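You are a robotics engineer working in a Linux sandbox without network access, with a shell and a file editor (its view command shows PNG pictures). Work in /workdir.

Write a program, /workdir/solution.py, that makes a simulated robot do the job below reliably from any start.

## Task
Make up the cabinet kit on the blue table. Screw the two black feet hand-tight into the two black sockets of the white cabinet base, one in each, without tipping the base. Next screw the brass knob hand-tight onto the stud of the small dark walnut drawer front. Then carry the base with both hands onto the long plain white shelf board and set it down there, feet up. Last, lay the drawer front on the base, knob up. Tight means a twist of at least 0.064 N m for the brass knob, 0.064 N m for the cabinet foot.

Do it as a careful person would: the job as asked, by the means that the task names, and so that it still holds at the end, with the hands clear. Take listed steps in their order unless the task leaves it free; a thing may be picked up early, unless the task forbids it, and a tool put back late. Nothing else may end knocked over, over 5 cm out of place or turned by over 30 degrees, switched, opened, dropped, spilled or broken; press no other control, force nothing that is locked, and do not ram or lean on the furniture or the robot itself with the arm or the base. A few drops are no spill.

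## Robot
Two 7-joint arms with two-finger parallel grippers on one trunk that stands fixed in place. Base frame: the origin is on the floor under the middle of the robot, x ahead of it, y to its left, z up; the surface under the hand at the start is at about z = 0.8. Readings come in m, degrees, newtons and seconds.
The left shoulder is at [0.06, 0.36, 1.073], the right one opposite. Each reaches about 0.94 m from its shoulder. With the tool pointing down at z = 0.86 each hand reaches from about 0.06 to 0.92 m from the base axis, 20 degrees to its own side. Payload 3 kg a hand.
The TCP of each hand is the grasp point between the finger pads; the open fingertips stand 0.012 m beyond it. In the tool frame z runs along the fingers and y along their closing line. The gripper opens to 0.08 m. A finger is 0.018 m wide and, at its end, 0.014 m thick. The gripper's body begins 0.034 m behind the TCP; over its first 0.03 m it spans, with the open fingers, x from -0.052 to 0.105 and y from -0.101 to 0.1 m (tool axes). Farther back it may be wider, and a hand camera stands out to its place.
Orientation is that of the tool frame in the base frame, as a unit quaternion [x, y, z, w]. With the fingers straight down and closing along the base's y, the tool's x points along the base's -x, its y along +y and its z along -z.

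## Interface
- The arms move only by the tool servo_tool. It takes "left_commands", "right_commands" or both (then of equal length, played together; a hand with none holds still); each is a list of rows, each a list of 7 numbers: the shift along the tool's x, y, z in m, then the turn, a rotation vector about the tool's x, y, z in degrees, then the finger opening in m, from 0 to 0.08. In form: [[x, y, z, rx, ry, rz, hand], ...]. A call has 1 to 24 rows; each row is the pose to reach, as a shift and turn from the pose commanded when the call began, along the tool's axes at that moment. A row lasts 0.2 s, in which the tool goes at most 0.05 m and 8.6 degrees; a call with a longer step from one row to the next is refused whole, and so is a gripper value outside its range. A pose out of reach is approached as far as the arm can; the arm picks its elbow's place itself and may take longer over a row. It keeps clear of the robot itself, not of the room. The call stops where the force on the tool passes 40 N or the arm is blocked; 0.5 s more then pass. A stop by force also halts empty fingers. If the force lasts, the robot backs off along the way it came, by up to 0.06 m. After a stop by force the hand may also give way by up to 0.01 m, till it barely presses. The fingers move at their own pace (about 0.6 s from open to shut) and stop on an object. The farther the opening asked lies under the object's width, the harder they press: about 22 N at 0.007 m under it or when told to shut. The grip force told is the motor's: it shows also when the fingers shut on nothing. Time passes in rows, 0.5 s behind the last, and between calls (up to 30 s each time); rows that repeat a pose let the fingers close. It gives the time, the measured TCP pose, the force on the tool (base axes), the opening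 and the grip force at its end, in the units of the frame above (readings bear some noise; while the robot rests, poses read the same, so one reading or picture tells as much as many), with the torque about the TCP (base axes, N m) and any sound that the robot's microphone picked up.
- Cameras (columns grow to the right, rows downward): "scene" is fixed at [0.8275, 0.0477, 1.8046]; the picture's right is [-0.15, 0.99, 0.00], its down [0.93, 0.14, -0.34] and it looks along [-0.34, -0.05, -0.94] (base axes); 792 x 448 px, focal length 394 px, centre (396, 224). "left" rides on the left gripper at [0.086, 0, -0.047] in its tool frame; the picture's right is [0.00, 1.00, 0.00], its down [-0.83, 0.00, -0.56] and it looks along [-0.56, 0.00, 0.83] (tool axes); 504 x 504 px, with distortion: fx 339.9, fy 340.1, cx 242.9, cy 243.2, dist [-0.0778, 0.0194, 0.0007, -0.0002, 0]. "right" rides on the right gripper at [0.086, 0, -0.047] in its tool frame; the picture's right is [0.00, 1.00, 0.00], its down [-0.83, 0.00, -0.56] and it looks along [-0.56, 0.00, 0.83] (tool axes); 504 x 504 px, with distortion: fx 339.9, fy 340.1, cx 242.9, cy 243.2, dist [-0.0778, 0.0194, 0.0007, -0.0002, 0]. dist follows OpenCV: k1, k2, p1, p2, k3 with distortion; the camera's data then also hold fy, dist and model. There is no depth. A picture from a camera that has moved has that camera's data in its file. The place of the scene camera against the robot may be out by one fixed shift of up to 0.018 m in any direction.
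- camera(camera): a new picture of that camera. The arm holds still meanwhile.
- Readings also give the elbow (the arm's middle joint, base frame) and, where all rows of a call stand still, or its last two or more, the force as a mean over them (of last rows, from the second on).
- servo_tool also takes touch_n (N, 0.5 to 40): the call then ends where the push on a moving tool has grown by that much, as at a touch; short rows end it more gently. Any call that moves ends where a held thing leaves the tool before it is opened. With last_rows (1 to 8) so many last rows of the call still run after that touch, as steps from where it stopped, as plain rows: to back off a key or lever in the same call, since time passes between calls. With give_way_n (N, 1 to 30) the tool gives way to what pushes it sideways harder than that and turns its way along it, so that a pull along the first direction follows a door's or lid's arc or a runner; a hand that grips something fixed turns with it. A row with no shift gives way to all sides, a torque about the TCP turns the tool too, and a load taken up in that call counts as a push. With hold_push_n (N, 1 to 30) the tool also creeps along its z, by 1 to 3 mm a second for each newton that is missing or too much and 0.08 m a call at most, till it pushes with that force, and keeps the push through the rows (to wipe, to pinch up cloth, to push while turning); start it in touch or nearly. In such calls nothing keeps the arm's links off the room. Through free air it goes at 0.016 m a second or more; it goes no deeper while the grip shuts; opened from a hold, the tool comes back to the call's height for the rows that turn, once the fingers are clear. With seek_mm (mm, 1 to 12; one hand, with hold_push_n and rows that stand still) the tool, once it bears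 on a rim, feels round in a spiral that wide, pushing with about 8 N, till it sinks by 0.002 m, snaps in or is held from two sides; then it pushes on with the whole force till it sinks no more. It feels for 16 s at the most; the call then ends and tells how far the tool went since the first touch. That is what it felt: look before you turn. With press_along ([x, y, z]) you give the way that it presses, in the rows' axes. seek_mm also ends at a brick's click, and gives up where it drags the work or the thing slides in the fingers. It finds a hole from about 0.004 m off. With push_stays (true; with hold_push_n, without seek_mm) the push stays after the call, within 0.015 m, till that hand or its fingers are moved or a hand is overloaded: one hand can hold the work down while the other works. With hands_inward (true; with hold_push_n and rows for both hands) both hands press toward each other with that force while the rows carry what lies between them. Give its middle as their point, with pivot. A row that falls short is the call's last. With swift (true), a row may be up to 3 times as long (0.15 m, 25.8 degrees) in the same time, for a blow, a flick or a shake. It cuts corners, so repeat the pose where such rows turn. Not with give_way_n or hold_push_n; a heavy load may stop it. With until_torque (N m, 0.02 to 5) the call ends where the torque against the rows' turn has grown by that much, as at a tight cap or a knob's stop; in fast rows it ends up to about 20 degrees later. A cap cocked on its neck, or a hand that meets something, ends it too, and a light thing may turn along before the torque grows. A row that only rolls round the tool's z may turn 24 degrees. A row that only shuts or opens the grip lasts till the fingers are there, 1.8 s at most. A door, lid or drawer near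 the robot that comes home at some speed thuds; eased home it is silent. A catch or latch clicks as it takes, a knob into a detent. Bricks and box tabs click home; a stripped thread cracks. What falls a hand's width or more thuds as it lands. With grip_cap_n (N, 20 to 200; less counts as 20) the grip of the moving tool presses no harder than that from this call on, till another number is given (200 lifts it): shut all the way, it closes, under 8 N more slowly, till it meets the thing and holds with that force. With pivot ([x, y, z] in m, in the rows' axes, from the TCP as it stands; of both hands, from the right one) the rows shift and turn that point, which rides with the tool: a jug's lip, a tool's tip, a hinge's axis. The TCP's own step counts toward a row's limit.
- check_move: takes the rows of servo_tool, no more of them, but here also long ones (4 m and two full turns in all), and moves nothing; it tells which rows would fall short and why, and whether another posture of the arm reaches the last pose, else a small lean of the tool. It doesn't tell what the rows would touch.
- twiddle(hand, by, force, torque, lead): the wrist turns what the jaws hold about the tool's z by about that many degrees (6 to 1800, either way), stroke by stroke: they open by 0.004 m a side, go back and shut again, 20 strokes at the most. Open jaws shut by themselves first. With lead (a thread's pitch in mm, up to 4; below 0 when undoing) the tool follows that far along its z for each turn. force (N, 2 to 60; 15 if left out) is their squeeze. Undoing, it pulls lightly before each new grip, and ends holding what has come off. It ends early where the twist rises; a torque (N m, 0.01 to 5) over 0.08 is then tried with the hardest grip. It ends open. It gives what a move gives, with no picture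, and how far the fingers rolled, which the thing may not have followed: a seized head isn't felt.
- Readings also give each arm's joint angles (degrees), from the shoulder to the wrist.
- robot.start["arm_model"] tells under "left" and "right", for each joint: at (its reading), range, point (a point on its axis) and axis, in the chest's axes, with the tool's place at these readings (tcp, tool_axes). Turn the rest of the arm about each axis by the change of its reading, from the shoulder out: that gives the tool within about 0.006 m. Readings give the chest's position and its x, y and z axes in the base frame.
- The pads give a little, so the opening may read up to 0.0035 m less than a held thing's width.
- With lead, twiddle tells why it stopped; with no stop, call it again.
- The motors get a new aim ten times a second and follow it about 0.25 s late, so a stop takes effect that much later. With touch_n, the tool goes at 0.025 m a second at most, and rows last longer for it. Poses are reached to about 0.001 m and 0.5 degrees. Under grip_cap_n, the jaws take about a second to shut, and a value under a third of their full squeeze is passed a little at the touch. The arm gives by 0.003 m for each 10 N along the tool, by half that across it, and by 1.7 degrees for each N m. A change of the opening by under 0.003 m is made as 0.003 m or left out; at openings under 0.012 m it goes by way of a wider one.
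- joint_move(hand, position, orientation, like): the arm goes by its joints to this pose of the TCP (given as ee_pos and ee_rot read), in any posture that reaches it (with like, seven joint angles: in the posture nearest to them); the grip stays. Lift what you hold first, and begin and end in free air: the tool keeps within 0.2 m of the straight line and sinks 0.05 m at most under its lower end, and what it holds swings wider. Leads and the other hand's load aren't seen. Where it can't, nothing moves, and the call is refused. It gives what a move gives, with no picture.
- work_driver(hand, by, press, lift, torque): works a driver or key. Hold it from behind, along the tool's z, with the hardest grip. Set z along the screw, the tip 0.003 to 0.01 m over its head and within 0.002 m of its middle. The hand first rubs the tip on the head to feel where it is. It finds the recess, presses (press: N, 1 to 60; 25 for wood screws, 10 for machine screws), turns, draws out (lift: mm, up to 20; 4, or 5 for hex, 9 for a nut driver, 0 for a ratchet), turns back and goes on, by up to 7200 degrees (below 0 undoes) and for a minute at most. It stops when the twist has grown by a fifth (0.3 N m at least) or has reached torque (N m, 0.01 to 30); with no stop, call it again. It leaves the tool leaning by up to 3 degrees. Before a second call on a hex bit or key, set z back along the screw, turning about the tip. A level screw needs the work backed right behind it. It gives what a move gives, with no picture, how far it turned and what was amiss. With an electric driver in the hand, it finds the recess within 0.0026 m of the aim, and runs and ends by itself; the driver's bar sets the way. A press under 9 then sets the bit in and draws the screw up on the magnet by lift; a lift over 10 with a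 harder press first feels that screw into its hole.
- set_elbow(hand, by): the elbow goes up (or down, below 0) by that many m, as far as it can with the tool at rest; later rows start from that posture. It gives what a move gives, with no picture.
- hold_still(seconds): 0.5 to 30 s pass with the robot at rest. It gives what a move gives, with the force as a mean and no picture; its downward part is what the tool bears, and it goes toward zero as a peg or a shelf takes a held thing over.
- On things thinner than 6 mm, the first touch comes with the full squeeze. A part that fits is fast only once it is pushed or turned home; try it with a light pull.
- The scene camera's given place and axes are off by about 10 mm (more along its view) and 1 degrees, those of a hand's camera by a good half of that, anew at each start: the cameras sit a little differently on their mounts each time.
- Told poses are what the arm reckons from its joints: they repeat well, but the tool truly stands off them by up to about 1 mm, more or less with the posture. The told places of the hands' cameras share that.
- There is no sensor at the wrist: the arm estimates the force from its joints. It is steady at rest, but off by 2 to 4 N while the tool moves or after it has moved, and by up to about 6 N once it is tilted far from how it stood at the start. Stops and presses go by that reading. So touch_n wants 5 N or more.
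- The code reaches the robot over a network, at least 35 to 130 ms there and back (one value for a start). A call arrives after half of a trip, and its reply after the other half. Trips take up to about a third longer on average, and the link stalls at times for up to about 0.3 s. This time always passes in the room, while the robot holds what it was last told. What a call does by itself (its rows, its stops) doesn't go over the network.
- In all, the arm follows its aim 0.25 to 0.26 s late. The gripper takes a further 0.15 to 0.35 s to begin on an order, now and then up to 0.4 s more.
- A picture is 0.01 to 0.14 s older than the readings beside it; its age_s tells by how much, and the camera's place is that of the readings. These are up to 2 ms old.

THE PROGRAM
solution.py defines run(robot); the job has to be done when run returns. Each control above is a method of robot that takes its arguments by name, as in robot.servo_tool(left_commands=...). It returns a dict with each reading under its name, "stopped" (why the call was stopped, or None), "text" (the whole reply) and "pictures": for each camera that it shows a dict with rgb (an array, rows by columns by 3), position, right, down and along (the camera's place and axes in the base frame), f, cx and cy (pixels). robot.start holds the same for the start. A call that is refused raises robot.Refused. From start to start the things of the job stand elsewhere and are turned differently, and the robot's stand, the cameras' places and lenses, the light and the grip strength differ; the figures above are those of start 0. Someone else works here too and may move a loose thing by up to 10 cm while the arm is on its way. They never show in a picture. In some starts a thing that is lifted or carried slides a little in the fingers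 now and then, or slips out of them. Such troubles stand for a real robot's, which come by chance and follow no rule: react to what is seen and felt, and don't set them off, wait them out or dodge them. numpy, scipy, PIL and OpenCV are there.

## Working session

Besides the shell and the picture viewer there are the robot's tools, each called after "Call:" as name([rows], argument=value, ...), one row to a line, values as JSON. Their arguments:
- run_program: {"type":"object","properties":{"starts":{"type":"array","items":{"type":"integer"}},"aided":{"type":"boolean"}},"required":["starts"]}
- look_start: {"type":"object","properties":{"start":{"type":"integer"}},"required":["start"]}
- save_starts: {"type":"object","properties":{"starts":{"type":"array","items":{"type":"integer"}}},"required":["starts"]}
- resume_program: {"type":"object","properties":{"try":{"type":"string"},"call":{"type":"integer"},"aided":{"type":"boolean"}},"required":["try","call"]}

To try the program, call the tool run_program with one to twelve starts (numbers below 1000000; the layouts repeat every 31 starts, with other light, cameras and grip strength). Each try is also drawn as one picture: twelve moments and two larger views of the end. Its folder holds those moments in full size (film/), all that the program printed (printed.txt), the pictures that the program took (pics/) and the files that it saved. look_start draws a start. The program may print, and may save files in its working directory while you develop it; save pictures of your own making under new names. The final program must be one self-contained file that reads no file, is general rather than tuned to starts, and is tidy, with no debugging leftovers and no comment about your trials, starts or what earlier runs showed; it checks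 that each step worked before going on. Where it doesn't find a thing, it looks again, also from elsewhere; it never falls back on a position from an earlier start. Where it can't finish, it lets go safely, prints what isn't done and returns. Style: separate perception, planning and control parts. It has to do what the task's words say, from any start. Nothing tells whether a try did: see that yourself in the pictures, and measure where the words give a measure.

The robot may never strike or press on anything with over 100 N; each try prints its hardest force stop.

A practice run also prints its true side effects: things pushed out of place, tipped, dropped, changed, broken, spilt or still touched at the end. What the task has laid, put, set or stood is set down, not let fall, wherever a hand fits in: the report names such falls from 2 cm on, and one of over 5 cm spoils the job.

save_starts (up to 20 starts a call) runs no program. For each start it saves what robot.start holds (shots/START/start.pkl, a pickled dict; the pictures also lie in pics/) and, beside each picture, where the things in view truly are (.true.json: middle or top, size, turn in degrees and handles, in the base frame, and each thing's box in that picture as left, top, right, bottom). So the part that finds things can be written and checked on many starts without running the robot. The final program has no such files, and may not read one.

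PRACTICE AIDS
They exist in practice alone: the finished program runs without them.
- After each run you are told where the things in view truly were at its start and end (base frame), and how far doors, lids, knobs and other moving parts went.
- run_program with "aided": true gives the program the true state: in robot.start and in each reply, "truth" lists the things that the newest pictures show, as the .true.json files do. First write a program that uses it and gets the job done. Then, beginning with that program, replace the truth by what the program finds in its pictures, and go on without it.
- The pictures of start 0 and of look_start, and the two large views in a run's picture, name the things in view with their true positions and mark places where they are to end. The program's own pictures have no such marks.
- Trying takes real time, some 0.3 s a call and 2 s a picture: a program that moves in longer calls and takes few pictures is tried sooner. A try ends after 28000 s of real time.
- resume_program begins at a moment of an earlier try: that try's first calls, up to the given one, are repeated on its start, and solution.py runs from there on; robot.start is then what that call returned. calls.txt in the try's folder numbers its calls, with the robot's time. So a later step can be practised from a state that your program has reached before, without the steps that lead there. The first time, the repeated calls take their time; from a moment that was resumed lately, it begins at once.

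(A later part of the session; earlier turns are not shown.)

```bash
cd /workdir; mkdir -p dev; cat > dev/summ.py <<'E'
import json,pickle,numpy as np
for i in range(31):
    th={}
    for c in ['scene','left','right']:
        for t in json.load(open(f'shots/{i}/pics/000_{c}.true.json'))['things']:
            th[(t['name'],tuple(t['centre']))]=t
    s=pickle.load(open(f'shots/{i}/start.pkl','rb'))
    print('==',i,'cam',s['pictures']['scene']['position'],s['pictures']['scene']['f'],'L',s['left_ee_pos'],'R',s['right_ee_pos'], s['chest position'])
    oth=[]
    for (n,c),t in sorted(th.items()):
        if any(k in n for k in ['cabinet','walnut','brass']):
            print('   ',n,c,t.get('size'),t.get('yaw'),t.get('tilt'),t.get('foot_top_z'))
        elif 'size' in t: oth.append(f"{n}{list(c)}")
    print('      ',' '.join(oth))
E
python3 dev/summ.py
```

```text
== 0 cam [0.8275 0.0477 1.8046] 394.4 L [0.5717, 0.2955, 1.0512] R [0.615, -0.2916, 1.0861] [0.0002, -0.0001, 1.0729]
    brass knob (0.65, 0.2, 0.814) [0.032, 0.032, 0.029] 90.0 0 [0.8, 0.829]
    cabinet foot (0.63, -0.2, 0.839) [0.056, 0.056, 0.078] 90.0 0 [0.8, 0.878]
    cabinet foot (0.78, -0.2, 0.839) [0.056, 0.056, 0.078] 90.0 0 [0.8, 0.878]
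    upturned cabinet base (0.7, 0.0, 0.815) [0.3, 0.2, 0.03] -180.0 0 [0.8, 0.83]
    walnut drawer front (0.811, 0.272, 0.809) [0.16, 0.09, 0.018] 175.0 0 [0.8, 0.818]
    white cabinet shelf (0.345, -0.072, 0.808) [0.55, 0.3, 0.016] -89.0 0 [0.8, 0.816]
       cordless driver[0.53, 0.587, 0.83] cordless driver battery[0.638, 0.57, 0.83] moisture meter[0.591, 0.415, 0.814] nail batten[0.34, 0.42, 0.819] rubber mallet[0.255, 0.61, 0.829]
== 1 cam [0.697  0.2112 1.792 ] 429.9 L [0.574, 0.2116, 1.0751] R [0.5184, -0.212, 1.0903] [0.0001, 0.0, 1.0733]
    brass knob (0.7, 0.2, 0.814) [0.032, 0.032, 0.029] 90.0 0 [0.8, 0.829]
    cabinet foot (0.68, -0.2, 0.839) [0.056, 0.056, 0.078] 90.0 0 [0.8, 0.878]
    cabinet foot (0.83, -0.2, 0.839) [0.056, 0.056, 0.078] 90.0 0 [0.8, 0.878]
    upturned cabinet base (0.75, 0.0, 0.815) [0.3, 0.2, 0.03] -180.0 0 [0.8, 0.83]
    walnut drawer front (0.794, 0.313, 0.809) [0.16, 0.09, 0.018] -164.0 0 [0.8, 0.818]
    white cabinet shelf (0.389, -0.003, 0.808) [0.55, 0.3, 0.016] 83.0 0 [0.8, 0.816]
       cordless driver[0.58, 0.587, 0.83] cordless driver battery[0.688, 0.57, 0.83] moisture meter[0.641, 0.415, 0.814] nail batten[0.39, 0.42, 0.819]
== 2 cam [ 0.8258 -0.0622  1.8322] 469.4 L [0.5396, 0.2223, 1.1016] R [0.5756, -0.3036, 1.0108] [0.0, -0.0, 1.0731]
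    brass knob (0.7, 0.2, 0.814) [0.032, 0.032, 0.029] 90.0 0 [0.8, 0.829]
    cabinet foot (0.68, -0.2, 0.839) [0.056, 0.056, 0.078] 90.0 0 [0.8, 0.878]
    cabinet foot (0.83, -0.2, 0.839) [0.056, 0.056, 0.078] 90.0 0 [0.8, 0.878]
    upturned cabinet base (0.741, 0.007, 0.815) [0.3, 0.2, 0.03] -3.0 0 [0.8, 0.83]
    walnut drawer front (0.858, 0.284, 0.809) [0.16, 0.09, 0.018] 29.0 0 [0.8, 0.818]
    white cabinet shelf (0.379, -0.123, 0.808) [0.55, 0.3, 0.016] 81.0 0 [0.8, 0.816]
       cordless driver[0.58, 0.587, 0.83] moisture meter[0.641, 0.415, 0.814] nail batten[0.39, 0.42, 0.819]
== 3 cam [ 0.8261 -0.1416  1.758 ] 419.4 L [0.4786, 0.0799, 1.0097] R [0.572, -0.367, 1.0658] [0.0002, 0.0001, 1.073]
    brass knob (0.65, 0.1, 0.814) [0.032, 0.032, 0.029] 90.0 0 [0.8, 0.829]
    cabinet foot (0.63, -0.3, 0.839) [0.056, 0.056, 0.078] 90.0 0 [0.8, 0.878]
    cabinet foot (0.78, -0.3, 0.839) [0.056, 0.056, 0.078] 90.0 0 [0.8, 0.878]
    upturned cabinet base (0.687, -0.13, 0.815) [0.3, 0.2, 0.03] -177.0 0 [0.8, 0.83]
    walnut drawer front (0.791, 0.175, 0.809) [0.16, 0.09, 0.018] 32.0 0 [0.8, 0.818]
    white cabinet shelf (0.35, -0.1, 0.808) [0.55, 0.3, 0.016] 90.0 0 [0.8, 0.816]
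       cordless driver[0.53, 0.487, 0.83] moisture meter[0.591, 0.315, 0.814] nail batten[0.34, 0.32, 0.819] rubber mallet[0.255, 0.51, 0.829]
== 4 cam [ 0.5277 -0.155   1.8336] 401.3 L [0.5192, 0.2307, 1.0802] R [0.5554, -0.3152, 1.0459] [-0.0, 0.0001, 1.0728]
    brass knob (0.65, 0.15, 0.814) [0.032, 0.032, 0.029] 90.0 0 [0.8, 0.829]
    cabinet foot (0.63, -0.25, 0.839) [0.056, 0.056, 0.078] 90.0 0 [0.8, 0.878]
    cabinet foot (0.78, -0.25, 0.839) [0.056, 0.056, 0.078] 90.0 0 [0.8, 0.878]
    upturned cabinet base (0.719, -0.054, 0.815) [0.3, 0.2, 0.03] 160.0 0 [0.8, 0.83]
    walnut drawer front (0.814, 0.229, 0.809) [0.16, 0.09, 0.018] 65.0 0 [0.8, 0.818]
    white cabinet shelf (0.35, -0.05, 0.808) [0.55, 0.3, 0.016] 90.0 0 [0.8, 0.816]
       cordless driver[0.53, 0.537, 0.83] cordless driver battery[0.638, 0.52, 0.83] moisture meter[0.591, 0.365, 0.814] nail batten[0.34, 0.37, 0.819] rubber mallet[0.255, 0.56, 0.829]
== 5 cam [0.616  0.2295 1.8271] 464.6 L [0.5598, 0.1768, 1.0076] R [0.5773, -0.2849, 1.1072] [0.0001, 0.0, 1.0731]
    brass knob (0.7, 0.15, 0.814) [0.032, 0.032, 0.029] 90.0 0 [0.8, 0.829]
    cabinet foot (0.68, -0.25, 0.839) [0.056, 0.056, 0.078] 90.0 0 [0.8, 0.878]
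    cabinet foot (0.83, -0.25, 0.839) [0.056, 0.056, 0.078] 90.0 0 [0.8, 0.878]
    upturned cabinet base (0.75, -0.05, 0.815) [0.3, 0.2, 0.03] 180.0 0 [0.8, 0.83]
    walnut drawer front (0.867, 0.232, 0.809) [0.16, 0.09, 0.018] 177.0 0 [0.8, 0.818]
    white cabinet shelf (0.394, -0.112, 0.808) [0.55, 0.3, 0.016] 83.0 0 [0.8, 0.816]
       cordless driver[0.58, 0.537, 0.83] moisture meter[0.641, 0.365, 0.814] nail batten[0.39, 0.37, 0.819] rubber mallet[0.305, 0.56, 0.829]
== 6 cam [ 0.5632 -0.1927  1.8151] 414.9 L [0.6076, 0.2349, 1.0293] R [0.4755, -0.225, 1.0096] [-0.0, -0.0001, 1.0729]
    brass knob (0.7, 0.1, 0.814) [0.032, 0.032, 0.029] 90.0 0 [0.8, 0.829]
    cabinet foot (0.68, -0.3, 0.839) [0.056, 0.056, 0.078] 90.0 0 [0.8, 0.878]
    cabinet foot (0.83, -0.3, 0.839) [0.056, 0.056, 0.078] 90.0 0 [0.8, 0.878]
    upturned cabinet base (0.744, -0.122, 0.815) [0.3, 0.2, 0.03] 10.0 0 [0.8, 0.83]
    walnut drawer front (0.853, 0.175, 0.809) [0.16, 0.09, 0.018] 53.0 0 [0.8, 0.818]
    white cabinet shelf (0.4, -0.1, 0.808) [0.55, 0.3, 0.016] 90.0 0 [0.8, 0.816]
       cordless driver[0.58, 0.487, 0.83] cordless driver battery[0.688, 0.47, 0.83] moisture meter[0.641, 0.315, 0.814] nail batten[0.39, 0.32, 0.819] rubber mallet[0.305, 0.51, 0.829]
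== 7 cam [0.7367 0.1933 1.7767] 431.5 L [0.6085, 0.2012, 1.0567] R [0.5724, -0.2472, 1.0932] [-0.0, -0.0, 1.0729]
    brass knob (0.65, 0.15, 0.814) [0.032, 0.032, 0.029] 90.0 0 [0.8, 0.829]
    cabinet foot (0.63, -0.25, 0.839) [0.056, 0.056, 0.078] 90.0 0 [0.8, 0.878]
    cabinet foot (0.78, -0.25, 0.839) [0.056, 0.056, 0.078] 90.0 0 [0.8, 0.878]
    upturned cabinet base (0.7, -0.05, 0.815) [0.3, 0.2, 0.03] -180.0 0 [0.8, 0.83]
    walnut drawer front (0.769, 0.258, 0.809) [0.16, 0.09, 0.018] -173.0 0 [0.8, 0.818]
    white cabinet shelf (0.35, -0.05, 0.808) [0.55, 0.3, 0.016] 90.0 0 [0.8, 0.816]
       cordless driver[0.53, 0.537, 0.83] moisture meter[0.591, 0.365, 0.814] nail batten[0.34, 0.37, 0.819]
== 8 cam [ 0.7091 -0.0102  1.7915] 392.7 L [0.5051, 0.096, 1.0943] R [0.543, -0.3489, 1.0866] [0.0001, 0.0001, 1.0732]
    brass knob (0.65, 0.1, 0.814) [0.032, 0.032, 0.029] 90.0 0 [0.8, 0.829]
    cabinet foot (0.63, -0.3, 0.839) [0.056, 0.056, 0.078] 90.0 0 [0.8, 0.878]
    cabinet foot (0.78, -0.3, 0.839) [0.056, 0.056, 0.078] 90.0 0 [0.8, 0.878]
    upturned cabinet base (0.7, -0.1, 0.815) [0.3, 0.2, 0.03] -180.0 0 [0.8, 0.83]
    walnut drawer front (0.772, 0.14, 0.809) [0.16, 0.09, 0.018] -173.0 0 [0.8, 0.818]
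    white cabinet shelf (0.35, -0.1, 0.808) [0.55, 0.3, 0.016] 90.0 0 [0.8, 0.816]
       moisture meter[0.591, 0.315, 0.814] nail batten[0.34, 0.32, 0.819]
== 9 cam [ 0.7066 -0.1821  1.7694] 446.4 L [0.5402, 0.1869, 1.0708] R [0.5408, -0.237, 1.0413] [-0.0, 0.0002, 1.073]
    brass knob (0.65, 0.2, 0.814) [0.032, 0.032, 0.029] 90.0 0 [0.8, 0.829]
    cabinet foot (0.63, -0.2, 0.839) [0.056, 0.056, 0.078] 90.0 0 [0.8, 0.878]
    cabinet foot (0.78, -0.2, 0.839) [0.056, 0.056, 0.078] 90.0 0 [0.8, 0.878]
    upturned cabinet base (0.7, 0.0, 0.815) [0.3, 0.2, 0.03] -180.0 0 [0.8, 0.83]
    walnut drawer front (0.79, 0.268, 0.809) [0.16, 0.09, 0.018] -65.0 0 [0.8, 0.818]
    white cabinet shelf (0.309, -0.002, 0.808) [0.55, 0.3, 0.016] 89.0 0 [0.8, 0.816]
       moisture meter[0.591, 0.415, 0.814] nail batten[0.34, 0.42, 0.819]
== 10 cam [0.3973 0.2136 2.1655] 615.4 L [0.517, 0.1465, 1.1106] R [0.5736, -0.2934, 1.0853] [0.0, -0.0001, 1.073]
    brass knob (0.65, 0.15, 0.814) [0.032, 0.032, 0.029] 90.0 0 [0.8, 0.829]
    cabinet foot (0.63, -0.25, 0.839) [0.056, 0.056, 0.078] 90.0 0 [0.8, 0.878]
    cabinet foot (0.78, -0.25, 0.839) [0.056, 0.056, 0.078] 90.0 0 [0.8, 0.878]
    upturned cabinet base (0.7, -0.05, 0.815) [0.3, 0.2, 0.03] 180.0 0 [0.8, 0.83]
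    walnut drawer front (0.767, 0.258, 0.809) [0.16, 0.09, 0.018] 10.0 0 [0.8, 0.818]
    white cabinet shelf (0.35, -0.05, 0.808) [0.55, 0.3, 0.016] 90.0 0 [0.8, 0.816]
       moisture meter[0.591, 0.365, 0.814] nail batten[0.34, 0.37, 0.819]
== 11 cam [0.551  0.1617 1.8266] 430.5 L [0.511, 0.1723, 1.0624] R [0.4935, -0.2939, 1.073] [0.0001, -0.0, 1.0728]
    brass knob (0.7, 0.15, 0.814) [0.032, 0.032, 0.029] 90.0 0 [0.8, 0.829]
    cabinet foot (0.68, -0.25, 0.839) [0.056, 0.056, 0.078] 90.0 0 [0.8, 0.878]
    cabinet foot (0.83, -0.25, 0.839) [0.056, 0.056, 0.078] 90.0 0 [0.8, 0.878]
    upturned cabinet base (0.75, -0.05, 0.815) [0.3, 0.2, 0.03] -180.0 0 [0.8, 0.83]
    walnut drawer front (0.836, 0.238, 0.809) [0.16, 0.09, 0.018] -136.0 0 [0.8, 0.818]
    white cabinet shelf (0.384, -0.156, 0.808) [0.55, 0.3, 0.016] 87.0 0 [0.8, 0.816]
       cordless driver[0.58, 0.537, 0.83] moisture meter[0.641, 0.365, 0.814] nail batten[0.39, 0.37, 0.819] rubber mallet[0.305, 0.56, 0.829]
== 12 cam [0.6638 0.1526 1.8027] 520.7 L [0.6224, 0.2854, 1.0282] R [0.5227, -0.2436, 1.087] [-0.0, -0.0, 1.073]
    brass knob (0.7, 0.15, 0.814) [0.032, 0.032, 0.029] 90.0 0 [0.8, 0.829]
    cabinet foot (0.68, -0.25, 0.839) [0.056, 0.056, 0.078] 90.0 0 [0.8, 0.878]
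    cabinet foot (0.83, -0.25, 0.839) [0.056, 0.056, 0.078] 90.0 0 [0.8, 0.878]
    upturned cabinet base (0.739, -0.025, 0.815) [0.3, 0.2, 0.03] 19.0 0 [0.8, 0.83]
    walnut drawer front (0.827, 0.215, 0.809) [0.16, 0.09, 0.018] -174.0 0 [0.8, 0.818]
    white cabinet shelf (0.4, -0.05, 0.808) [0.55, 0.3, 0.016] 90.0 0 [0.8, 0.816]
       cordless driver[0.58, 0.537, 0.83] cordless driver battery[0.688, 0.52, 0.83] moisture meter[0.641, 0.365, 0.814] rubber mallet[0.305, 0.56, 0.829]
== 13 cam [0.8535 0.2946 2.0747] 615.4 L [0.5479, 0.1821, 1.0599] R [0.4703, -0.2862, 1.1015] [-0.0001, -0.0001, 1.073]
    brass knob (0.65, 0.15, 0.814) [0.032, 0.032, 0.029] 90.0 0 [0.8, 0.829]
    cabinet foot (0.63, -0.25, 0.839) [0.056, 0.056, 0.078] 90.0 0 [0.8, 0.878]
    cabinet foot (0.78, -0.25, 0.839) [0.056, 0.056, 0.078] 90.0 0 [0.8, 0.878]
    upturned cabinet base (0.7, -0.05, 0.815) [0.3, 0.2, 0.03] -180.0 0 [0.8, 0.83]
    walnut drawer front (0.789, 0.193, 0.809) [0.16, 0.09, 0.018] 138.0 0 [0.8, 0.818]
    white cabinet shelf (0.337, -0.045, 0.808) [0.55, 0.3, 0.016] 85.0 0 [0.8, 0.816]
       cordless driver[0.53, 0.537, 0.83] cordless driver battery[0.638, 0.52, 0.83] moisture meter[0.591, 0.365, 0.814] nail batten[0.34, 0.37, 0.819]
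== 14 cam [0.8205 0.0612 1.7659] 402.7 L [0.4989, 0.219, 1.076] R [0.5886, -0.2987, 1.0512] [0.0002, 0.0002, 1.073]
    brass knob (0.7, 0.2, 0.814) [0.032, 0.032, 0.029] 90.0 0 [0.8, 0.829]
    cabinet foot (0.68, -0.2, 0.839) [0.056, 0.056, 0.078] 90.0 0 [0.8, 0.878]
    cabinet foot (0.83, -0.2, 0.839) [0.056, 0.056, 0.078] 90.0 0 [0.8, 0.878]
    upturned cabinet base (0.75, 0.0, 0.815) [0.3, 0.2, 0.03] -180.0 0 [0.8, 0.83]
    walnut drawer front (0.792, 0.281, 0.809) [0.16, 0.09, 0.018] -175.0 0 [0.8, 0.818]
    white cabinet shelf (0.4, 0.0, 0.808) [0.55, 0.3, 0.016] 90.0 0 [0.8, 0.816]
       cordless driver[0.58, 0.587, 0.83] moisture meter[0.641, 0.415, 0.814] nail batten[0.39, 0.42, 0.819] rubber mallet[0.305, 0.61, 0.829]
== 15 cam [0.7028 0.099  1.7936] 326.1 L [0.6101, 0.1393, 1.0565] R [0.4865, -0.2355, 1.01] [0.0001, 0.0002, 1.0732]
    brass knob (0.65, 0.1, 0.814) [0.032, 0.032, 0.029] 90.0 0 [0.8, 0.829]
    cabinet foot (0.63, -0.3, 0.839) [0.056, 0.056, 0.078] 90.0 0 [0.8, 0.878]
    cabinet foot (0.78, -0.3, 0.839) [0.056, 0.056, 0.078] 90.0 0 [0.8, 0.878]
    upturned cabinet base (0.7, -0.1, 0.815) [0.3, 0.2, 0.03] -180.0 0 [0.8, 0.83]
    walnut drawer front (0.765, 0.216, 0.809) [0.16, 0.09, 0.018] 84.0 0 [0.8, 0.818]
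    white cabinet shelf (0.36, -0.139, 0.808) [0.55, 0.3, 0.016] 92.0 0 [0.8, 0.816]
       cordless driver[0.53, 0.487, 0.83] cordless driver battery[0.638, 0.47, 0.83] moisture meter[0.591, 0.315, 0.814] nail batten[0.34, 0.32, 0.819]
== 16 cam [0.5282 0.2608 1.7586] 495.1 L [0.5455, 0.2057, 1.015] R [0.5427, -0.3007, 1.0275] [0.0, -0.0001, 1.073]
    brass knob (0.7, 0.1, 0.814) [0.032, 0.032, 0.029] 90.0 0 [0.8, 0.829]
    cabinet foot (0.68, -0.3, 0.839) [0.056, 0.056, 0.078] 90.0 0 [0.8, 0.878]
    cabinet foot (0.83, -0.3, 0.839) [0.056, 0.056, 0.078] 90.0 0 [0.8, 0.878]
    upturned cabinet base (0.75, -0.1, 0.815) [0.3, 0.2, 0.03] 180.0 0 [0.8, 0.83]
    walnut drawer front (0.807, 0.181, 0.809) [0.16, 0.09, 0.018] -98.0 0 [0.8, 0.818]
    white cabinet shelf (0.386, -0.138, 0.808) [0.55, 0.3, 0.016] 79.0 0 [0.8, 0.816]
       cordless driver[0.58, 0.487, 0.83] cordless driver battery[0.688, 0.47, 0.83] moisture meter[0.641, 0.315, 0.814] nail batten[0.39, 0.32, 0.819] rubber mallet[0.305, 0.51, 0.829]
== 17 cam [ 0.5517 -0.0556  1.8046] 329.2 L [0.5539, 0.1412, 1.0886] R [0.4656, -0.247, 1.0791] [0.0001, -0.0, 1.0729]
    brass knob (0.65, 0.1, 0.814) [0.032, 0.032, 0.029] 90.0 0 [0.8, 0.829]
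    cabinet foot (0.63, -0.3, 0.839) [0.056, 0.056, 0.078] 90.0 0 [0.8, 0.878]
    cabinet foot (0.78, -0.3, 0.839) [0.056, 0.056, 0.078] 90.0 0 [0.8, 0.878]
    upturned cabinet base (0.7, -0.1, 0.815) [0.3, 0.2, 0.03] 180.0 0 [0.8, 0.83]
    walnut drawer front (0.731, 0.182, 0.809) [0.16, 0.09, 0.018] 87.0 0 [0.8, 0.818]
    white cabinet shelf (0.35, -0.1, 0.808) [0.55, 0.3, 0.016] 90.0 0 [0.8, 0.816]
       cordless driver[0.53, 0.487, 0.83] cordless driver battery[0.638, 0.47, 0.83] moisture meter[0.591, 0.315, 0.814]
== 18 cam [ 0.6343 -0.1751  1.7823] 497.7 L [0.5797, 0.2112, 1.0189] R [0.4879, -0.2267, 1.0888] [0.0001, 0.0, 1.0731]
    brass knob (0.7, 0.15, 0.814) [0.032, 0.032, 0.029] 90.0 0 [0.8, 0.829]
    cabinet foot (0.68, -0.25, 0.839) [0.056, 0.056, 0.078] 90.0 0 [0.8, 0.878]
    cabinet foot (0.83, -0.25, 0.839) [0.056, 0.056, 0.078] 90.0 0 [0.8, 0.878]
    upturned cabinet base (0.75, -0.05, 0.815) [0.3, 0.2, 0.03] 180.0 0 [0.8, 0.83]
    walnut drawer front (0.813, 0.198, 0.809) [0.16, 0.09, 0.018] 101.0 0 [0.8, 0.818]
    white cabinet shelf (0.4, -0.05, 0.808) [0.55, 0.3, 0.016] 90.0 0 [0.8, 0.816]
       cordless driver[0.58, 0.537, 0.83] cordless driver battery[0.688, 0.52, 0.83] moisture meter[0.641, 0.365, 0.814] nail batten[0.39, 0.37, 0.819]
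== 19 cam [0.6806 0.1006 1.8038] 363.3 L [0.6117, 0.2966, 1.0308] R [0.5251, -0.1912, 1.0895] [-0.0002, -0.0001, 1.073]
    brass knob (0.65, 0.2, 0.814) [0.032, 0.032, 0.029] 90.0 0 [0.8, 0.829]
    cabinet foot (0.63, -0.2, 0.839) [0.056, 0.056, 0.078] 90.0 0 [0.8, 0.878]
    cabinet foot (0.78, -0.2, 0.839) [0.056, 0.056, 0.078] 90.0 0 [0.8, 0.878]
    upturned cabinet base (0.7, 0.0, 0.815) [0.3, 0.2, 0.03] 180.0 0 [0.8, 0.83]
    walnut drawer front (0.789, 0.306, 0.809) [0.16, 0.09, 0.018] -101.0 0 [0.8, 0.818]
    white cabinet shelf (0.35, 0.0, 0.808) [0.55, 0.3, 0.016] 90.0 0 [0.8, 0.816]
       cordless driver[0.53, 0.587, 0.83] cordless driver battery[0.638, 0.57, 0.83] moisture meter[0.591, 0.415, 0.814] nail batten[0.34, 0.42, 0.819]
== 20 cam [ 0.8532 -0.054   1.7366] 401.1 L [0.5169, 0.2387, 1.0082] R [0.4668, -0.2798, 1.0382] [0.0002, -0.0, 1.0728]
    brass knob (0.7, 0.15, 0.814) [0.032, 0.032, 0.029] 90.0 0 [0.8, 0.829]
    cabinet foot (0.68, -0.25, 0.839) [0.056, 0.056, 0.078] 90.0 0 [0.8, 0.878]
    cabinet foot (0.83, -0.25, 0.839) [0.056, 0.056, 0.078] 90.0 0 [0.8, 0.878]
    upturned cabinet base (0.75, -0.05, 0.815) [0.3, 0.2, 0.03] -180.0 0 [0.8, 0.83]
    walnut drawer front (0.812, 0.198, 0.809) [0.16, 0.09, 0.018] -65.0 0 [0.8, 0.818]
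    white cabinet shelf (0.4, -0.05, 0.808) [0.55, 0.3, 0.016] 90.0 0 [0.8, 0.816]
       cordless driver[0.58, 0.537, 0.83] cordless driver battery[0.688, 0.52, 0.83] moisture meter[0.641, 0.365, 0.814] nail batten[0.39, 0.37, 0.819] rubber mallet[0.305, 0.56, 0.829]
== 21 cam [ 0.4153 -0.0894  1.8158] 369.8 L [0.5407, 0.1393, 1.0217] R [0.5661, -0.2342, 1.0264] [0.0001, -0.0001, 1.0731]
    brass knob (0.7, 0.15, 0.814) [0.032, 0.032, 0.029] 90.0 0 [0.8, 0.829]
    cabinet foot (0.68, -0.25, 0.839) [0.056, 0.056, 0.078] 90.0 0 [0.8, 0.878]
    cabinet foot (0.83, -0.25, 0.839) [0.056, 0.056, 0.078] 90.0 0 [0.8, 0.878]
    upturned cabinet base (0.754, -0.096, 0.815) [0.3, 0.2, 0.03] 1.0 0 [0.8, 0.83]
    walnut drawer front (0.819, 0.209, 0.809) [0.16, 0.09, 0.018] -49.0 0 [0.8, 0.818]
    white cabinet shelf (0.4, -0.05, 0.808) [0.55, 0.3, 0.016] 90.0 0 [0.8, 0.816]
       cordless driver[0.58, 0.537, 0.83] moisture meter[0.641, 0.365, 0.814] nail batten[0.39, 0.37, 0.819]
== 22 cam [ 0.8914 -0.246   2.0808] 615.4 L [0.5383, 0.2487, 1.1145] R [0.4952, -0.283, 1.0452] [-0.0, 0.0, 1.073]
    brass knob (0.7, 0.15, 0.814) [0.032, 0.032, 0.029] 90.0 0 [0.8, 0.829]
    cabinet foot (0.68, -0.25, 0.839) [0.056, 0.056, 0.078] 90.0 0 [0.8, 0.878]
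    cabinet foot (0.83, -0.25, 0.839) [0.056, 0.056, 0.078] 90.0 0 [0.8, 0.878]
    upturned cabinet base (0.743, -0.044, 0.815) [0.3, 0.2, 0.03] -6.0 0 [0.8, 0.83]
    walnut drawer front (0.802, 0.227, 0.809) [0.16, 0.09, 0.018] 69.0 0 [0.8, 0.818]
    white cabinet shelf (0.4, -0.05, 0.808) [0.55, 0.3, 0.016] 90.0 0 [0.8, 0.816]
       cordless driver[0.58, 0.537, 0.83] cordless driver battery[0.688, 0.52, 0.83] moisture meter[0.641, 0.365, 0.814] nail batten[0.39, 0.37, 0.819] rubber mallet[0.305, 0.56, 0.829]
== 23 cam [0.6535 0.0417 1.8218] 359.8 L [0.5878, 0.1676, 1.0912] R [0.6153, -0.2318, 1.1059] [0.0001, -0.0, 1.0731]
    brass knob (0.7, 0.15, 0.814) [0.032, 0.032, 0.029] 90.0 0 [0.8, 0.829]
    cabinet foot (0.68, -0.25, 0.839) [0.056, 0.056, 0.078] 90.0 0 [0.8, 0.878]
    cabinet foot (0.83, -0.25, 0.839) [0.056, 0.056, 0.078] 90.0 0 [0.8, 0.878]
    upturned cabinet base (0.75, -0.05, 0.815) [0.3, 0.2, 0.03] -180.0 0 [0.8, 0.83]
    walnut drawer front (0.817, 0.233, 0.809) [0.16, 0.09, 0.018] 172.0 0 [0.8, 0.818]
    white cabinet shelf (0.4, -0.05, 0.808) [0.55, 0.3, 0.016] 90.0 0 [0.8, 0.816]
       cordless driver[0.58, 0.537, 0.83] moisture meter[0.641, 0.365, 0.814] nail batten[0.39, 0.37, 0.819]
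== 24 cam [0.6554 0.1337 1.8135] 430.1 L [0.568, 0.1823, 1.0346] R [0.4645, -0.2325, 1.1131] [0.0001, 0.0, 1.073]
    brass knob (0.7, 0.15, 0.814) [0.032, 0.032, 0.029] 90.0 0 [0.8, 0.829]
    cabinet foot (0.68, -0.25, 0.839) [0.056, 0.056, 0.078] 90.0 0 [0.8, 0.878]
    upturned cabinet base (0.754, -0.076, 0.815) [0.3, 0.2, 0.03] 173.0 0 [0.8, 0.83]
    walnut drawer front (0.819, 0.237, 0.809) [0.16, 0.09, 0.018] -40.0 0 [0.8, 0.818]
    white cabinet shelf (0.4, -0.05, 0.808) [0.55, 0.3, 0.016] 90.0 0 [0.8, 0.816]
       cordless driver[0.58, 0.537, 0.83] cordless driver battery[0.688, 0.52, 0.83] moisture meter[0.641, 0.365, 0.814] nail batten[0.39, 0.37, 0.819] rubber mallet[0.305, 0.56, 0.829]
== 25 cam [ 0.6183 -0.0029  1.8165] 364.4 L [0.6395, 0.182, 1.0214] R [0.4836, -0.2872, 1.0253] [0.0, 0.0001, 1.0729]
    brass knob (0.7, 0.15, 0.814) [0.032, 0.032, 0.029] 90.0 0 [0.8, 0.829]
    cabinet foot (0.68, -0.25, 0.839) [0.056, 0.056, 0.078] 90.0 0 [0.8, 0.878]
    cabinet foot (0.83, -0.25, 0.839) [0.056, 0.056, 0.078] 90.0 0 [0.8, 0.878]
    upturned cabinet base (0.75, -0.05, 0.815) [0.3, 0.2, 0.03] -180.0 0 [0.8, 0.83]
    walnut drawer front (0.789, 0.259, 0.809) [0.16, 0.09, 0.018] 101.0 0 [0.8, 0.818]
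    white cabinet shelf (0.387, -0.068, 0.808) [0.55, 0.3, 0.016] 99.0 0 [0.8, 0.816]
       cordless driver[0.58, 0.537, 0.83] cordless driver battery[0.688, 0.52, 0.83] moisture meter[0.641, 0.365, 0.814] nail batten[0.39, 0.37, 0.819]
== 26 cam [0.5885 0.1739 1.8142] 486.9 L [0.5149, 0.2766, 1.0947] R [0.5005, -0.1874, 1.0638] [0.0001, 0.0, 1.0728]
    brass knob (0.7, 0.2, 0.814) [0.032, 0.032, 0.029] 90.0 0 [0.8, 0.829]
    cabinet foot (0.68, -0.2, 0.839) [0.056, 0.056, 0.078] 90.0 0 [0.8, 0.878]
    cabinet foot (0.83, -0.2, 0.839) [0.056, 0.056, 0.078] 90.0 0 [0.8, 0.878]
    upturned cabinet base (0.75, 0.0, 0.815) [0.3, 0.2, 0.03] -180.0 0 [0.8, 0.83]
    walnut drawer front (0.86, 0.262, 0.809) [0.16, 0.09, 0.018] 122.0 0 [0.8, 0.818]
    white cabinet shelf (0.4, 0.0, 0.808) [0.55, 0.3, 0.016] 90.0 0 [0.8, 0.816]
       cordless driver[0.58, 0.587, 0.83] cordless driver battery[0.688, 0.57, 0.83] moisture meter[0.641, 0.415, 0.814] nail batten[0.39, 0.42, 0.819] rubber mallet[0.305, 0.61, 0.829]
== 27 cam [0.3728 0.0301 1.8223] 404.3 L [0.571, 0.2925, 1.084] R [0.5818, -0.2649, 1.0848] [-0.0, 0.0002, 1.073]
    brass knob (0.7, 0.2, 0.814) [0.032, 0.032, 0.029] 90.0 0 [0.8, 0.829]
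    cabinet foot (0.68, -0.2, 0.839) [0.056, 0.056, 0.078] 90.0 0 [0.8, 0.878]
    cabinet foot (0.83, -0.2, 0.839) [0.056, 0.056, 0.078] 90.0 0 [0.8, 0.878]
    upturned cabinet base (0.75, 0.0, 0.815) [0.3, 0.2, 0.03] -180.0 0 [0.8, 0.83]
    walnut drawer front (0.831, 0.284, 0.809) [0.16, 0.09, 0.018] 11.0 0 [0.8, 0.818]
    white cabinet shelf (0.4, 0.0, 0.808) [0.55, 0.3, 0.016] 90.0 0 [0.8, 0.816]
       cordless driver[0.58, 0.587, 0.83] cordless driver battery[0.688, 0.57, 0.83] moisture meter[0.641, 0.415, 0.814] nail batten[0.39, 0.42, 0.819] rubber mallet[0.305, 0.61, 0.829]
== 28 cam [0.5065 0.1565 1.8159] 451.8 L [0.602, 0.3252, 1.0857] R [0.5169, -0.1742, 1.082] [-0.0, 0.0001, 1.073]
    brass knob (0.65, 0.2, 0.814) [0.032, 0.032, 0.029] 90.0 0 [0.8, 0.829]
    cabinet foot (0.63, -0.2, 0.839) [0.056, 0.056, 0.078] 90.0 0 [0.8, 0.878]
    cabinet foot (0.78, -0.2, 0.839) [0.056, 0.056, 0.078] 90.0 0 [0.8, 0.878]
    upturned cabinet base (0.7, 0.0, 0.815) [0.3, 0.2, 0.03] 180.0 0 [0.8, 0.83]
    walnut drawer front (0.817, 0.251, 0.809) [0.16, 0.09, 0.018] 114.0 0 [0.8, 0.818]
    white cabinet shelf (0.35, 0.0, 0.808) [0.55, 0.3, 0.016] 90.0 0 [0.8, 0.816]
       cordless driver[0.53, 0.587, 0.83] cordless driver battery[0.638, 0.57, 0.83] moisture meter[0.591, 0.415, 0.814] nail batten[0.34, 0.42, 0.819]
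== 29 cam [0.4621 0.0345 1.835 ] 506.5 L [0.5723, 0.2013, 1.0075] R [0.5637, -0.3671, 1.0274] [-0.0001, 0.0001, 1.0728]
    brass knob (0.65, 0.1, 0.814) [0.032, 0.032, 0.029] 90.0 0 [0.8, 0.829]
    cabinet foot (0.63, -0.3, 0.839) [0.056, 0.056, 0.078] 90.0 0 [0.8, 0.878]
    cabinet foot (0.78, -0.3, 0.839) [0.056, 0.056, 0.078] 90.0 0 [0.8, 0.878]
    upturned cabinet base (0.706, -0.143, 0.815) [0.3, 0.2, 0.03] 178.0 0 [0.8, 0.83]
    walnut drawer front (0.774, 0.216, 0.809) [0.16, 0.09, 0.018] 86.0 0 [0.8, 0.818]
    white cabinet shelf (0.35, -0.1, 0.808) [0.55, 0.3, 0.016] 90.0 0 [0.8, 0.816]
       cordless driver battery[0.638, 0.47, 0.83] moisture meter[0.591, 0.315, 0.814] nail batten[0.34, 0.32, 0.819]
== 30 cam [0.5628 0.1037 1.867 ] 372.9 L [0.6178, 0.3172, 1.0314] R [0.5374, -0.1694, 1.0366] [-0.0002, -0.0, 1.073]
    brass knob (0.7, 0.2, 0.814) [0.032, 0.032, 0.029] 90.0 0 [0.8, 0.829]
    cabinet foot (0.68, -0.2, 0.839) [0.056, 0.056, 0.078] 90.0 0 [0.8, 0.878]
    cabinet foot (0.83, -0.2, 0.839) [0.056, 0.056, 0.078] 90.0 0 [0.8, 0.878]
    upturned cabinet base (0.75, 0.0, 0.815) [0.3, 0.2, 0.03] -180.0 0 [0.8, 0.83]
    walnut drawer front (0.802, 0.317, 0.809) [0.16, 0.09, 0.018] 111.0 0 [0.8, 0.818]
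    white cabinet shelf (0.372, -0.127, 0.808) [0.55, 0.3, 0.016] -83.0 0 [0.8, 0.816]
       cordless driver[0.58, 0.587, 0.83] cordless driver battery[0.688, 0.57, 0.83] moisture meter[0.641, 0.415, 0.814] nail batten[0.39, 0.42, 0.819] rubber mallet[0.305, 0.61, 0.829]
```

```bash
cd /workdir; cat > dev/mont.py <<'E'
import sys,cv2,numpy as np
def mont(files,cols,out,scale=1.0):
    ims=[cv2.imread(f) if isinstance(f,str) else f for f in files]
    ims=[cv2.resize(i,None,fx=scale,fy=scale,interpolation=cv2.INTER_AREA if scale<1 else cv2.INTER_CUBIC) for i in ims]
    h=max(i.shape[0] for i in ims); w=max(i.shape[1] for i in ims)
    rows=(len(ims)+cols-1)//cols
    M=np.zeros((rows*h,cols*w,3),np.uint8)
    for k,i in enumerate(ims):
        M[(k//cols)*h:(k//cols)*h+i.shape[0],(k%cols)*w:(k%cols)*w+i.shape[1]]=i
    cv2.imwrite(out,M)
if __name__=='__main__':
    mont(sys.argv[4:],int(sys.argv[1]),sys.argv[2],float(sys.argv[3]))
E
python3 dev/mont.py 3 dev/m.png 0.8 $(for i in 0 1 2 3 4 5 6 7 8 9 10 11; do echo shots/$i/pics/000_scene.png; done)
```

```text
(no output)
```

View /workdir/dev/m.png

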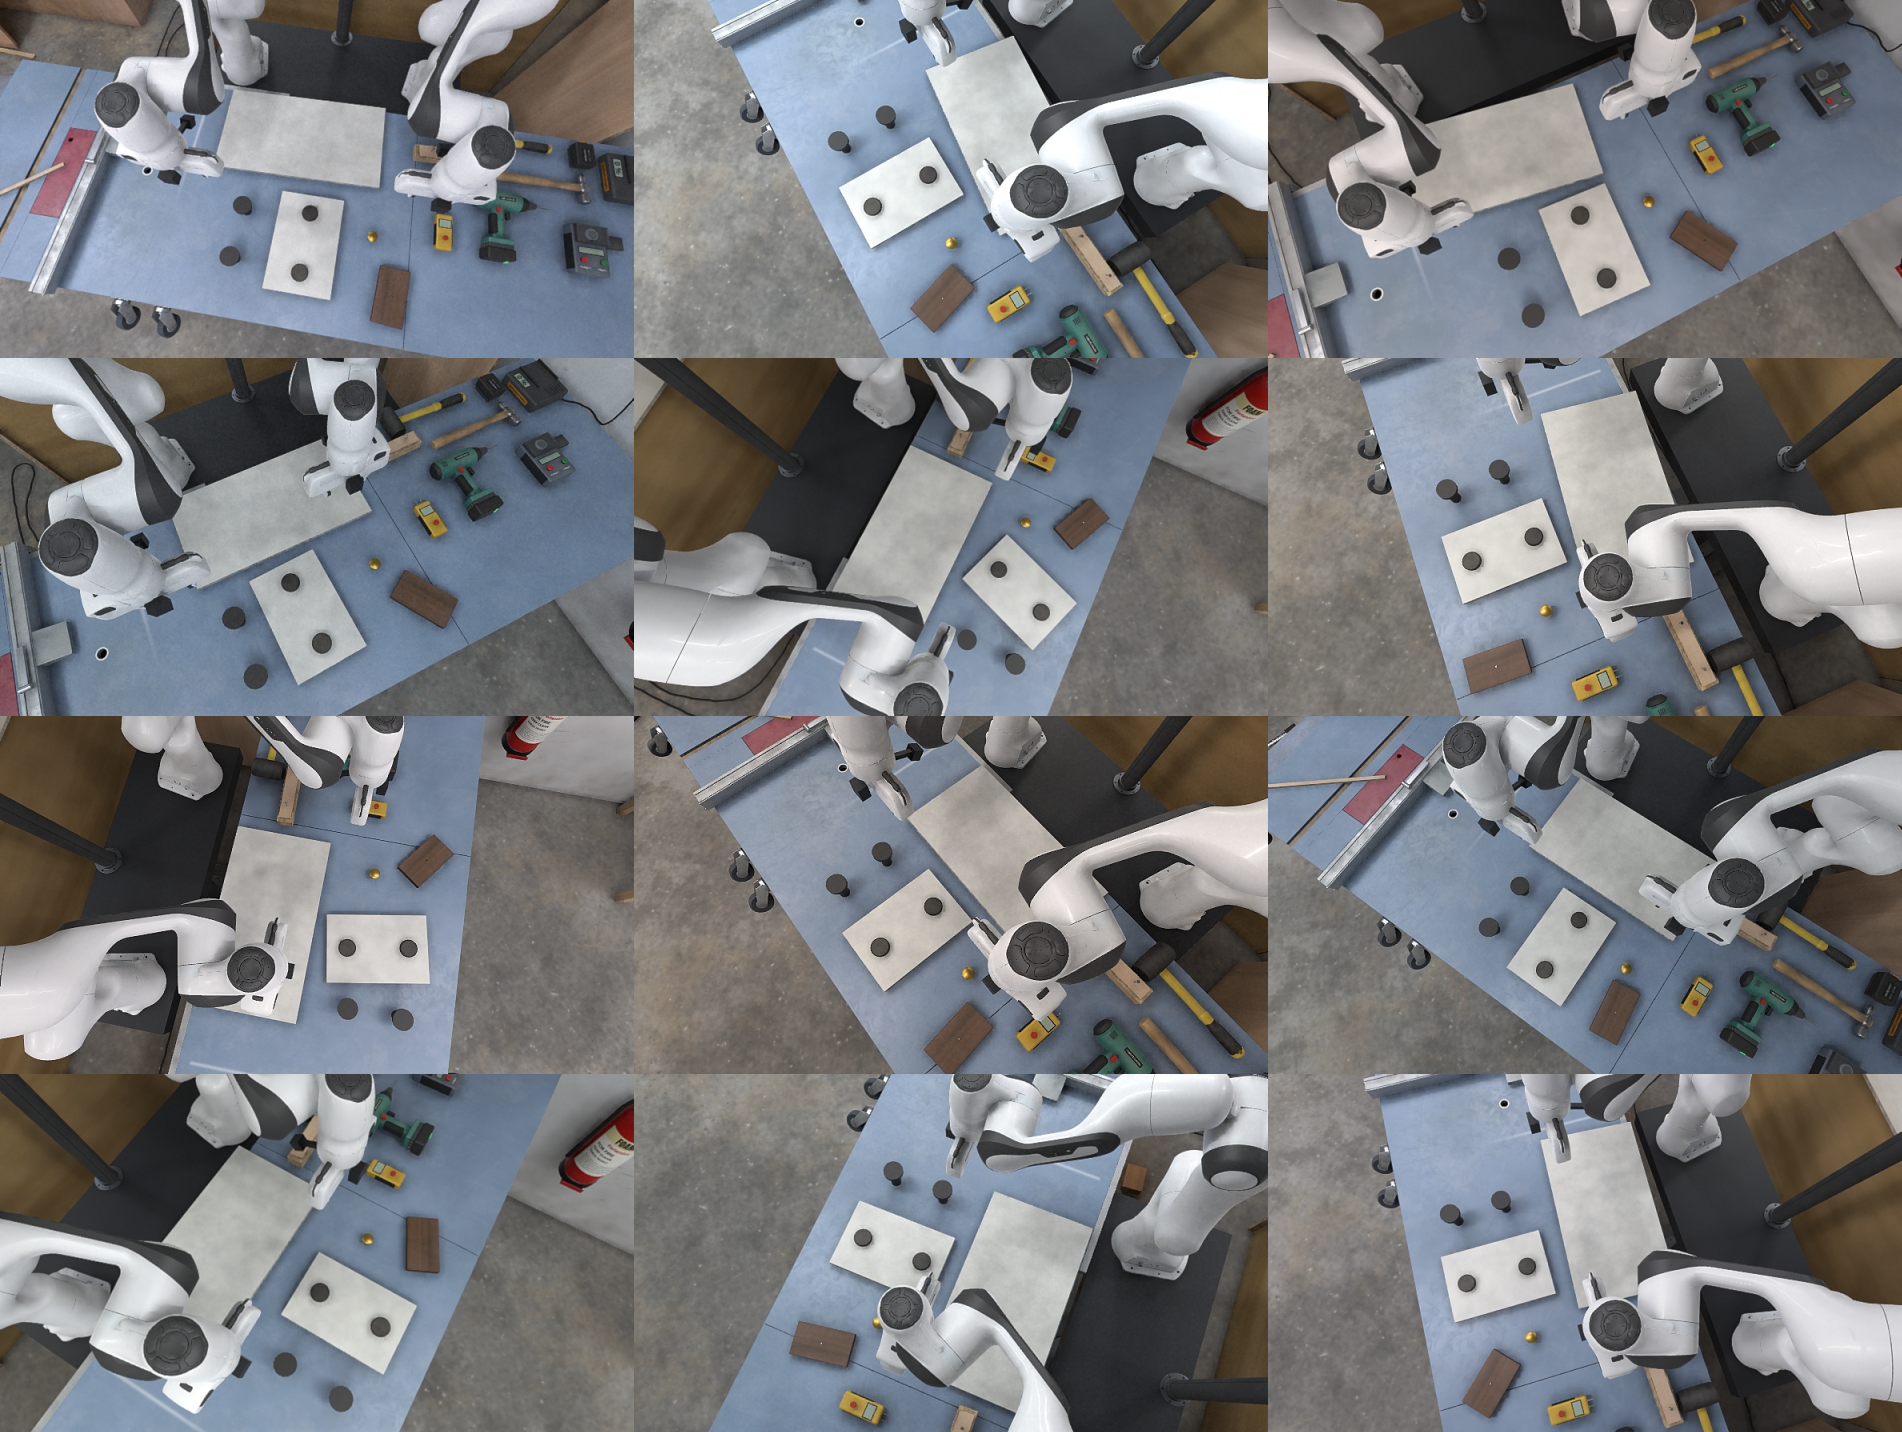

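```bash
cd /workdir; cat > dev/lib0.py <<'E'
import numpy as np, cv2, pickle
from scipy.spatial.transform import Rotation as Rot
DOWN = np.diag([-1.0, 1.0, -1.0])
def Rz(d): return Rot.from_euler('z', d, degrees=True).as_matrix()
def Ry(d): return Rot.from_euler('y', d, degrees=True).as_matrix()
def Rx(d): return Rot.from_euler('x', d, degrees=True).as_matrix()
def ori(yaw=0, pitch=0, roll=0): return Rz(yaw) @ DOWN @ Ry(pitch) @ Rx(roll)
class Bot:
    def __init__(s, robot):
        s.r = robot; s.last = robot.start; s.open = {h: min(0.08,robot.start[h+'_gripper_width']) if robot.start[h+'_grip_force']<1 else 0.0 for h in ('left','right')}; s.n=0; s.shots=[]
    def pose(s, h):
        return np.array(s.last[h+'_ee_pos']), Rot.from_quat(s.last[h+'_ee_rot']).as_matrix()
    def call(s, name, **kw):
        r = getattr(s.r, name)(**kw)
        if 'left_ee_pos' in r: s.last = r
        return r
    def rep(s, h, tag=''):
        r=s.last
        print(tag, 't',r['time'], h, r[h+'_ee_pos'], np.round(Rot.from_matrix(s.pose(h)[1]@DOWN.T).as_euler('xyz',degrees=True),1), 'F', r[h+'_ft_force'], 'T', r[h+'_wrist_torque'], 'w', r[h+'_gripper_width'], 'g', r[h+'_grip_force'], 'stop', r['stopped'])
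    def rows(s, h, p, R, w, n, a0=0, a1=1):
        p0, R0 = s.pose(h)
        d = R0.T @ (np.array(p) - p0); rv = Rot.from_matrix(R0.T @ R).as_rotvec(degrees=True)
        return [[*(d*a), *(rv*a), w] for a in np.linspace(a0, a1, n+1)[1:]]
    def move(s, step=0.04, ang=8, hold=0, **goals):
        kw = {k: goals.pop(k) for k in list(goals) if k not in ('left','right')}
        for h,g in goals.items():
            if len(g)>2: s.open[h]=g[2]
        while True:
            n = 1
            for h, g in goals.items():
                p0, R0 = s.pose(h)
                n = max(n, int(np.ceil(np.linalg.norm(np.array(g[0])-p0)/step)), int(np.ceil(np.degrees(Rot.from_matrix(R0.T@g[1]).magnitude())/ang)))
            m = min(n, 24-hold)
            cmd={}
            for h,g in goals.items():
                rows=s.rows(h,g[0],g[1],s.open[h],m,0,m/n)
                cmd[h+'_commands']=[[float(v) for v in r] for r in rows+[rows[-1]]*hold]
            r = s.call('servo_tool', **cmd, **kw)
            if m == n or r['stopped']: return r
    def pic(s, c):
        r = s.call('camera', camera=c)
        s.shots.append(r)
        return r['pictures'][c]
    def dump(s):
        pickle.dump(s.shots, open('shots.pkl','wb'))
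E
cat dev/lib0.py > solution.py; cat >> solution.py <<'E'
def run(robot):
    b=Bot(robot)
    r=b.move(left=([0.65,0.2,0.90],ori()), right=([0.63,-0.2,0.93],ori())); print(r['text']); print(r.keys(), r['pictures'].keys())
    b.pic('left'); b.pic('right'); print(b.last['text']); print(b.last.keys())
    r=b.move(left=([0.60,0.2,0.86],ori(0,-25)), right=([0.56,-0.2,0.88],ori(0,-25))); b.rep('left'); b.rep('right')
    b.pic('left'); b.pic('right')
    r=b.move(left=([0.60,0.2,0.98],ori(0,-25)), right=([0.56,-0.2,1.0],ori(0,-25)))
    r=b.move(left=([0.77,0.272,0.98],ori(0,-25)), right=([0.56,0,1.0],ori(0,-25)))
    r=b.move(left=([0.78,0.272,0.87],ori(0,-25)), right=([0.57,0,0.89],ori(0,-25))); b.rep('left'); b.rep('right')
    b.pic('left'); b.pic('right')
    r=b.move(left=([0.811,0.272,0.9],ori(0,0)), right=([0.65,0,0.92],ori(0,15))); b.rep('left'); b.rep('right')
    b.pic('left'); b.pic('right')
    r=b.move(left=([0.6,0.25,1.05],ori(0,0)), right=([0.6,-0.1,1.05],ori(0,0)))
    r=b.move(left=([0.6,0.12,1.1],ori(-90,-50)), right=([0.6,-0.1,1.05],ori(0,0))); b.rep('left'); b.rep('right')
    b.pic('left')
    r=b.move(right=([0.6,-0.1,1.05],ori(90,0))); b.rep('left'); b.rep('right')
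    b.pic('left')
    b.dump()
E
```

```text
(no output)
```

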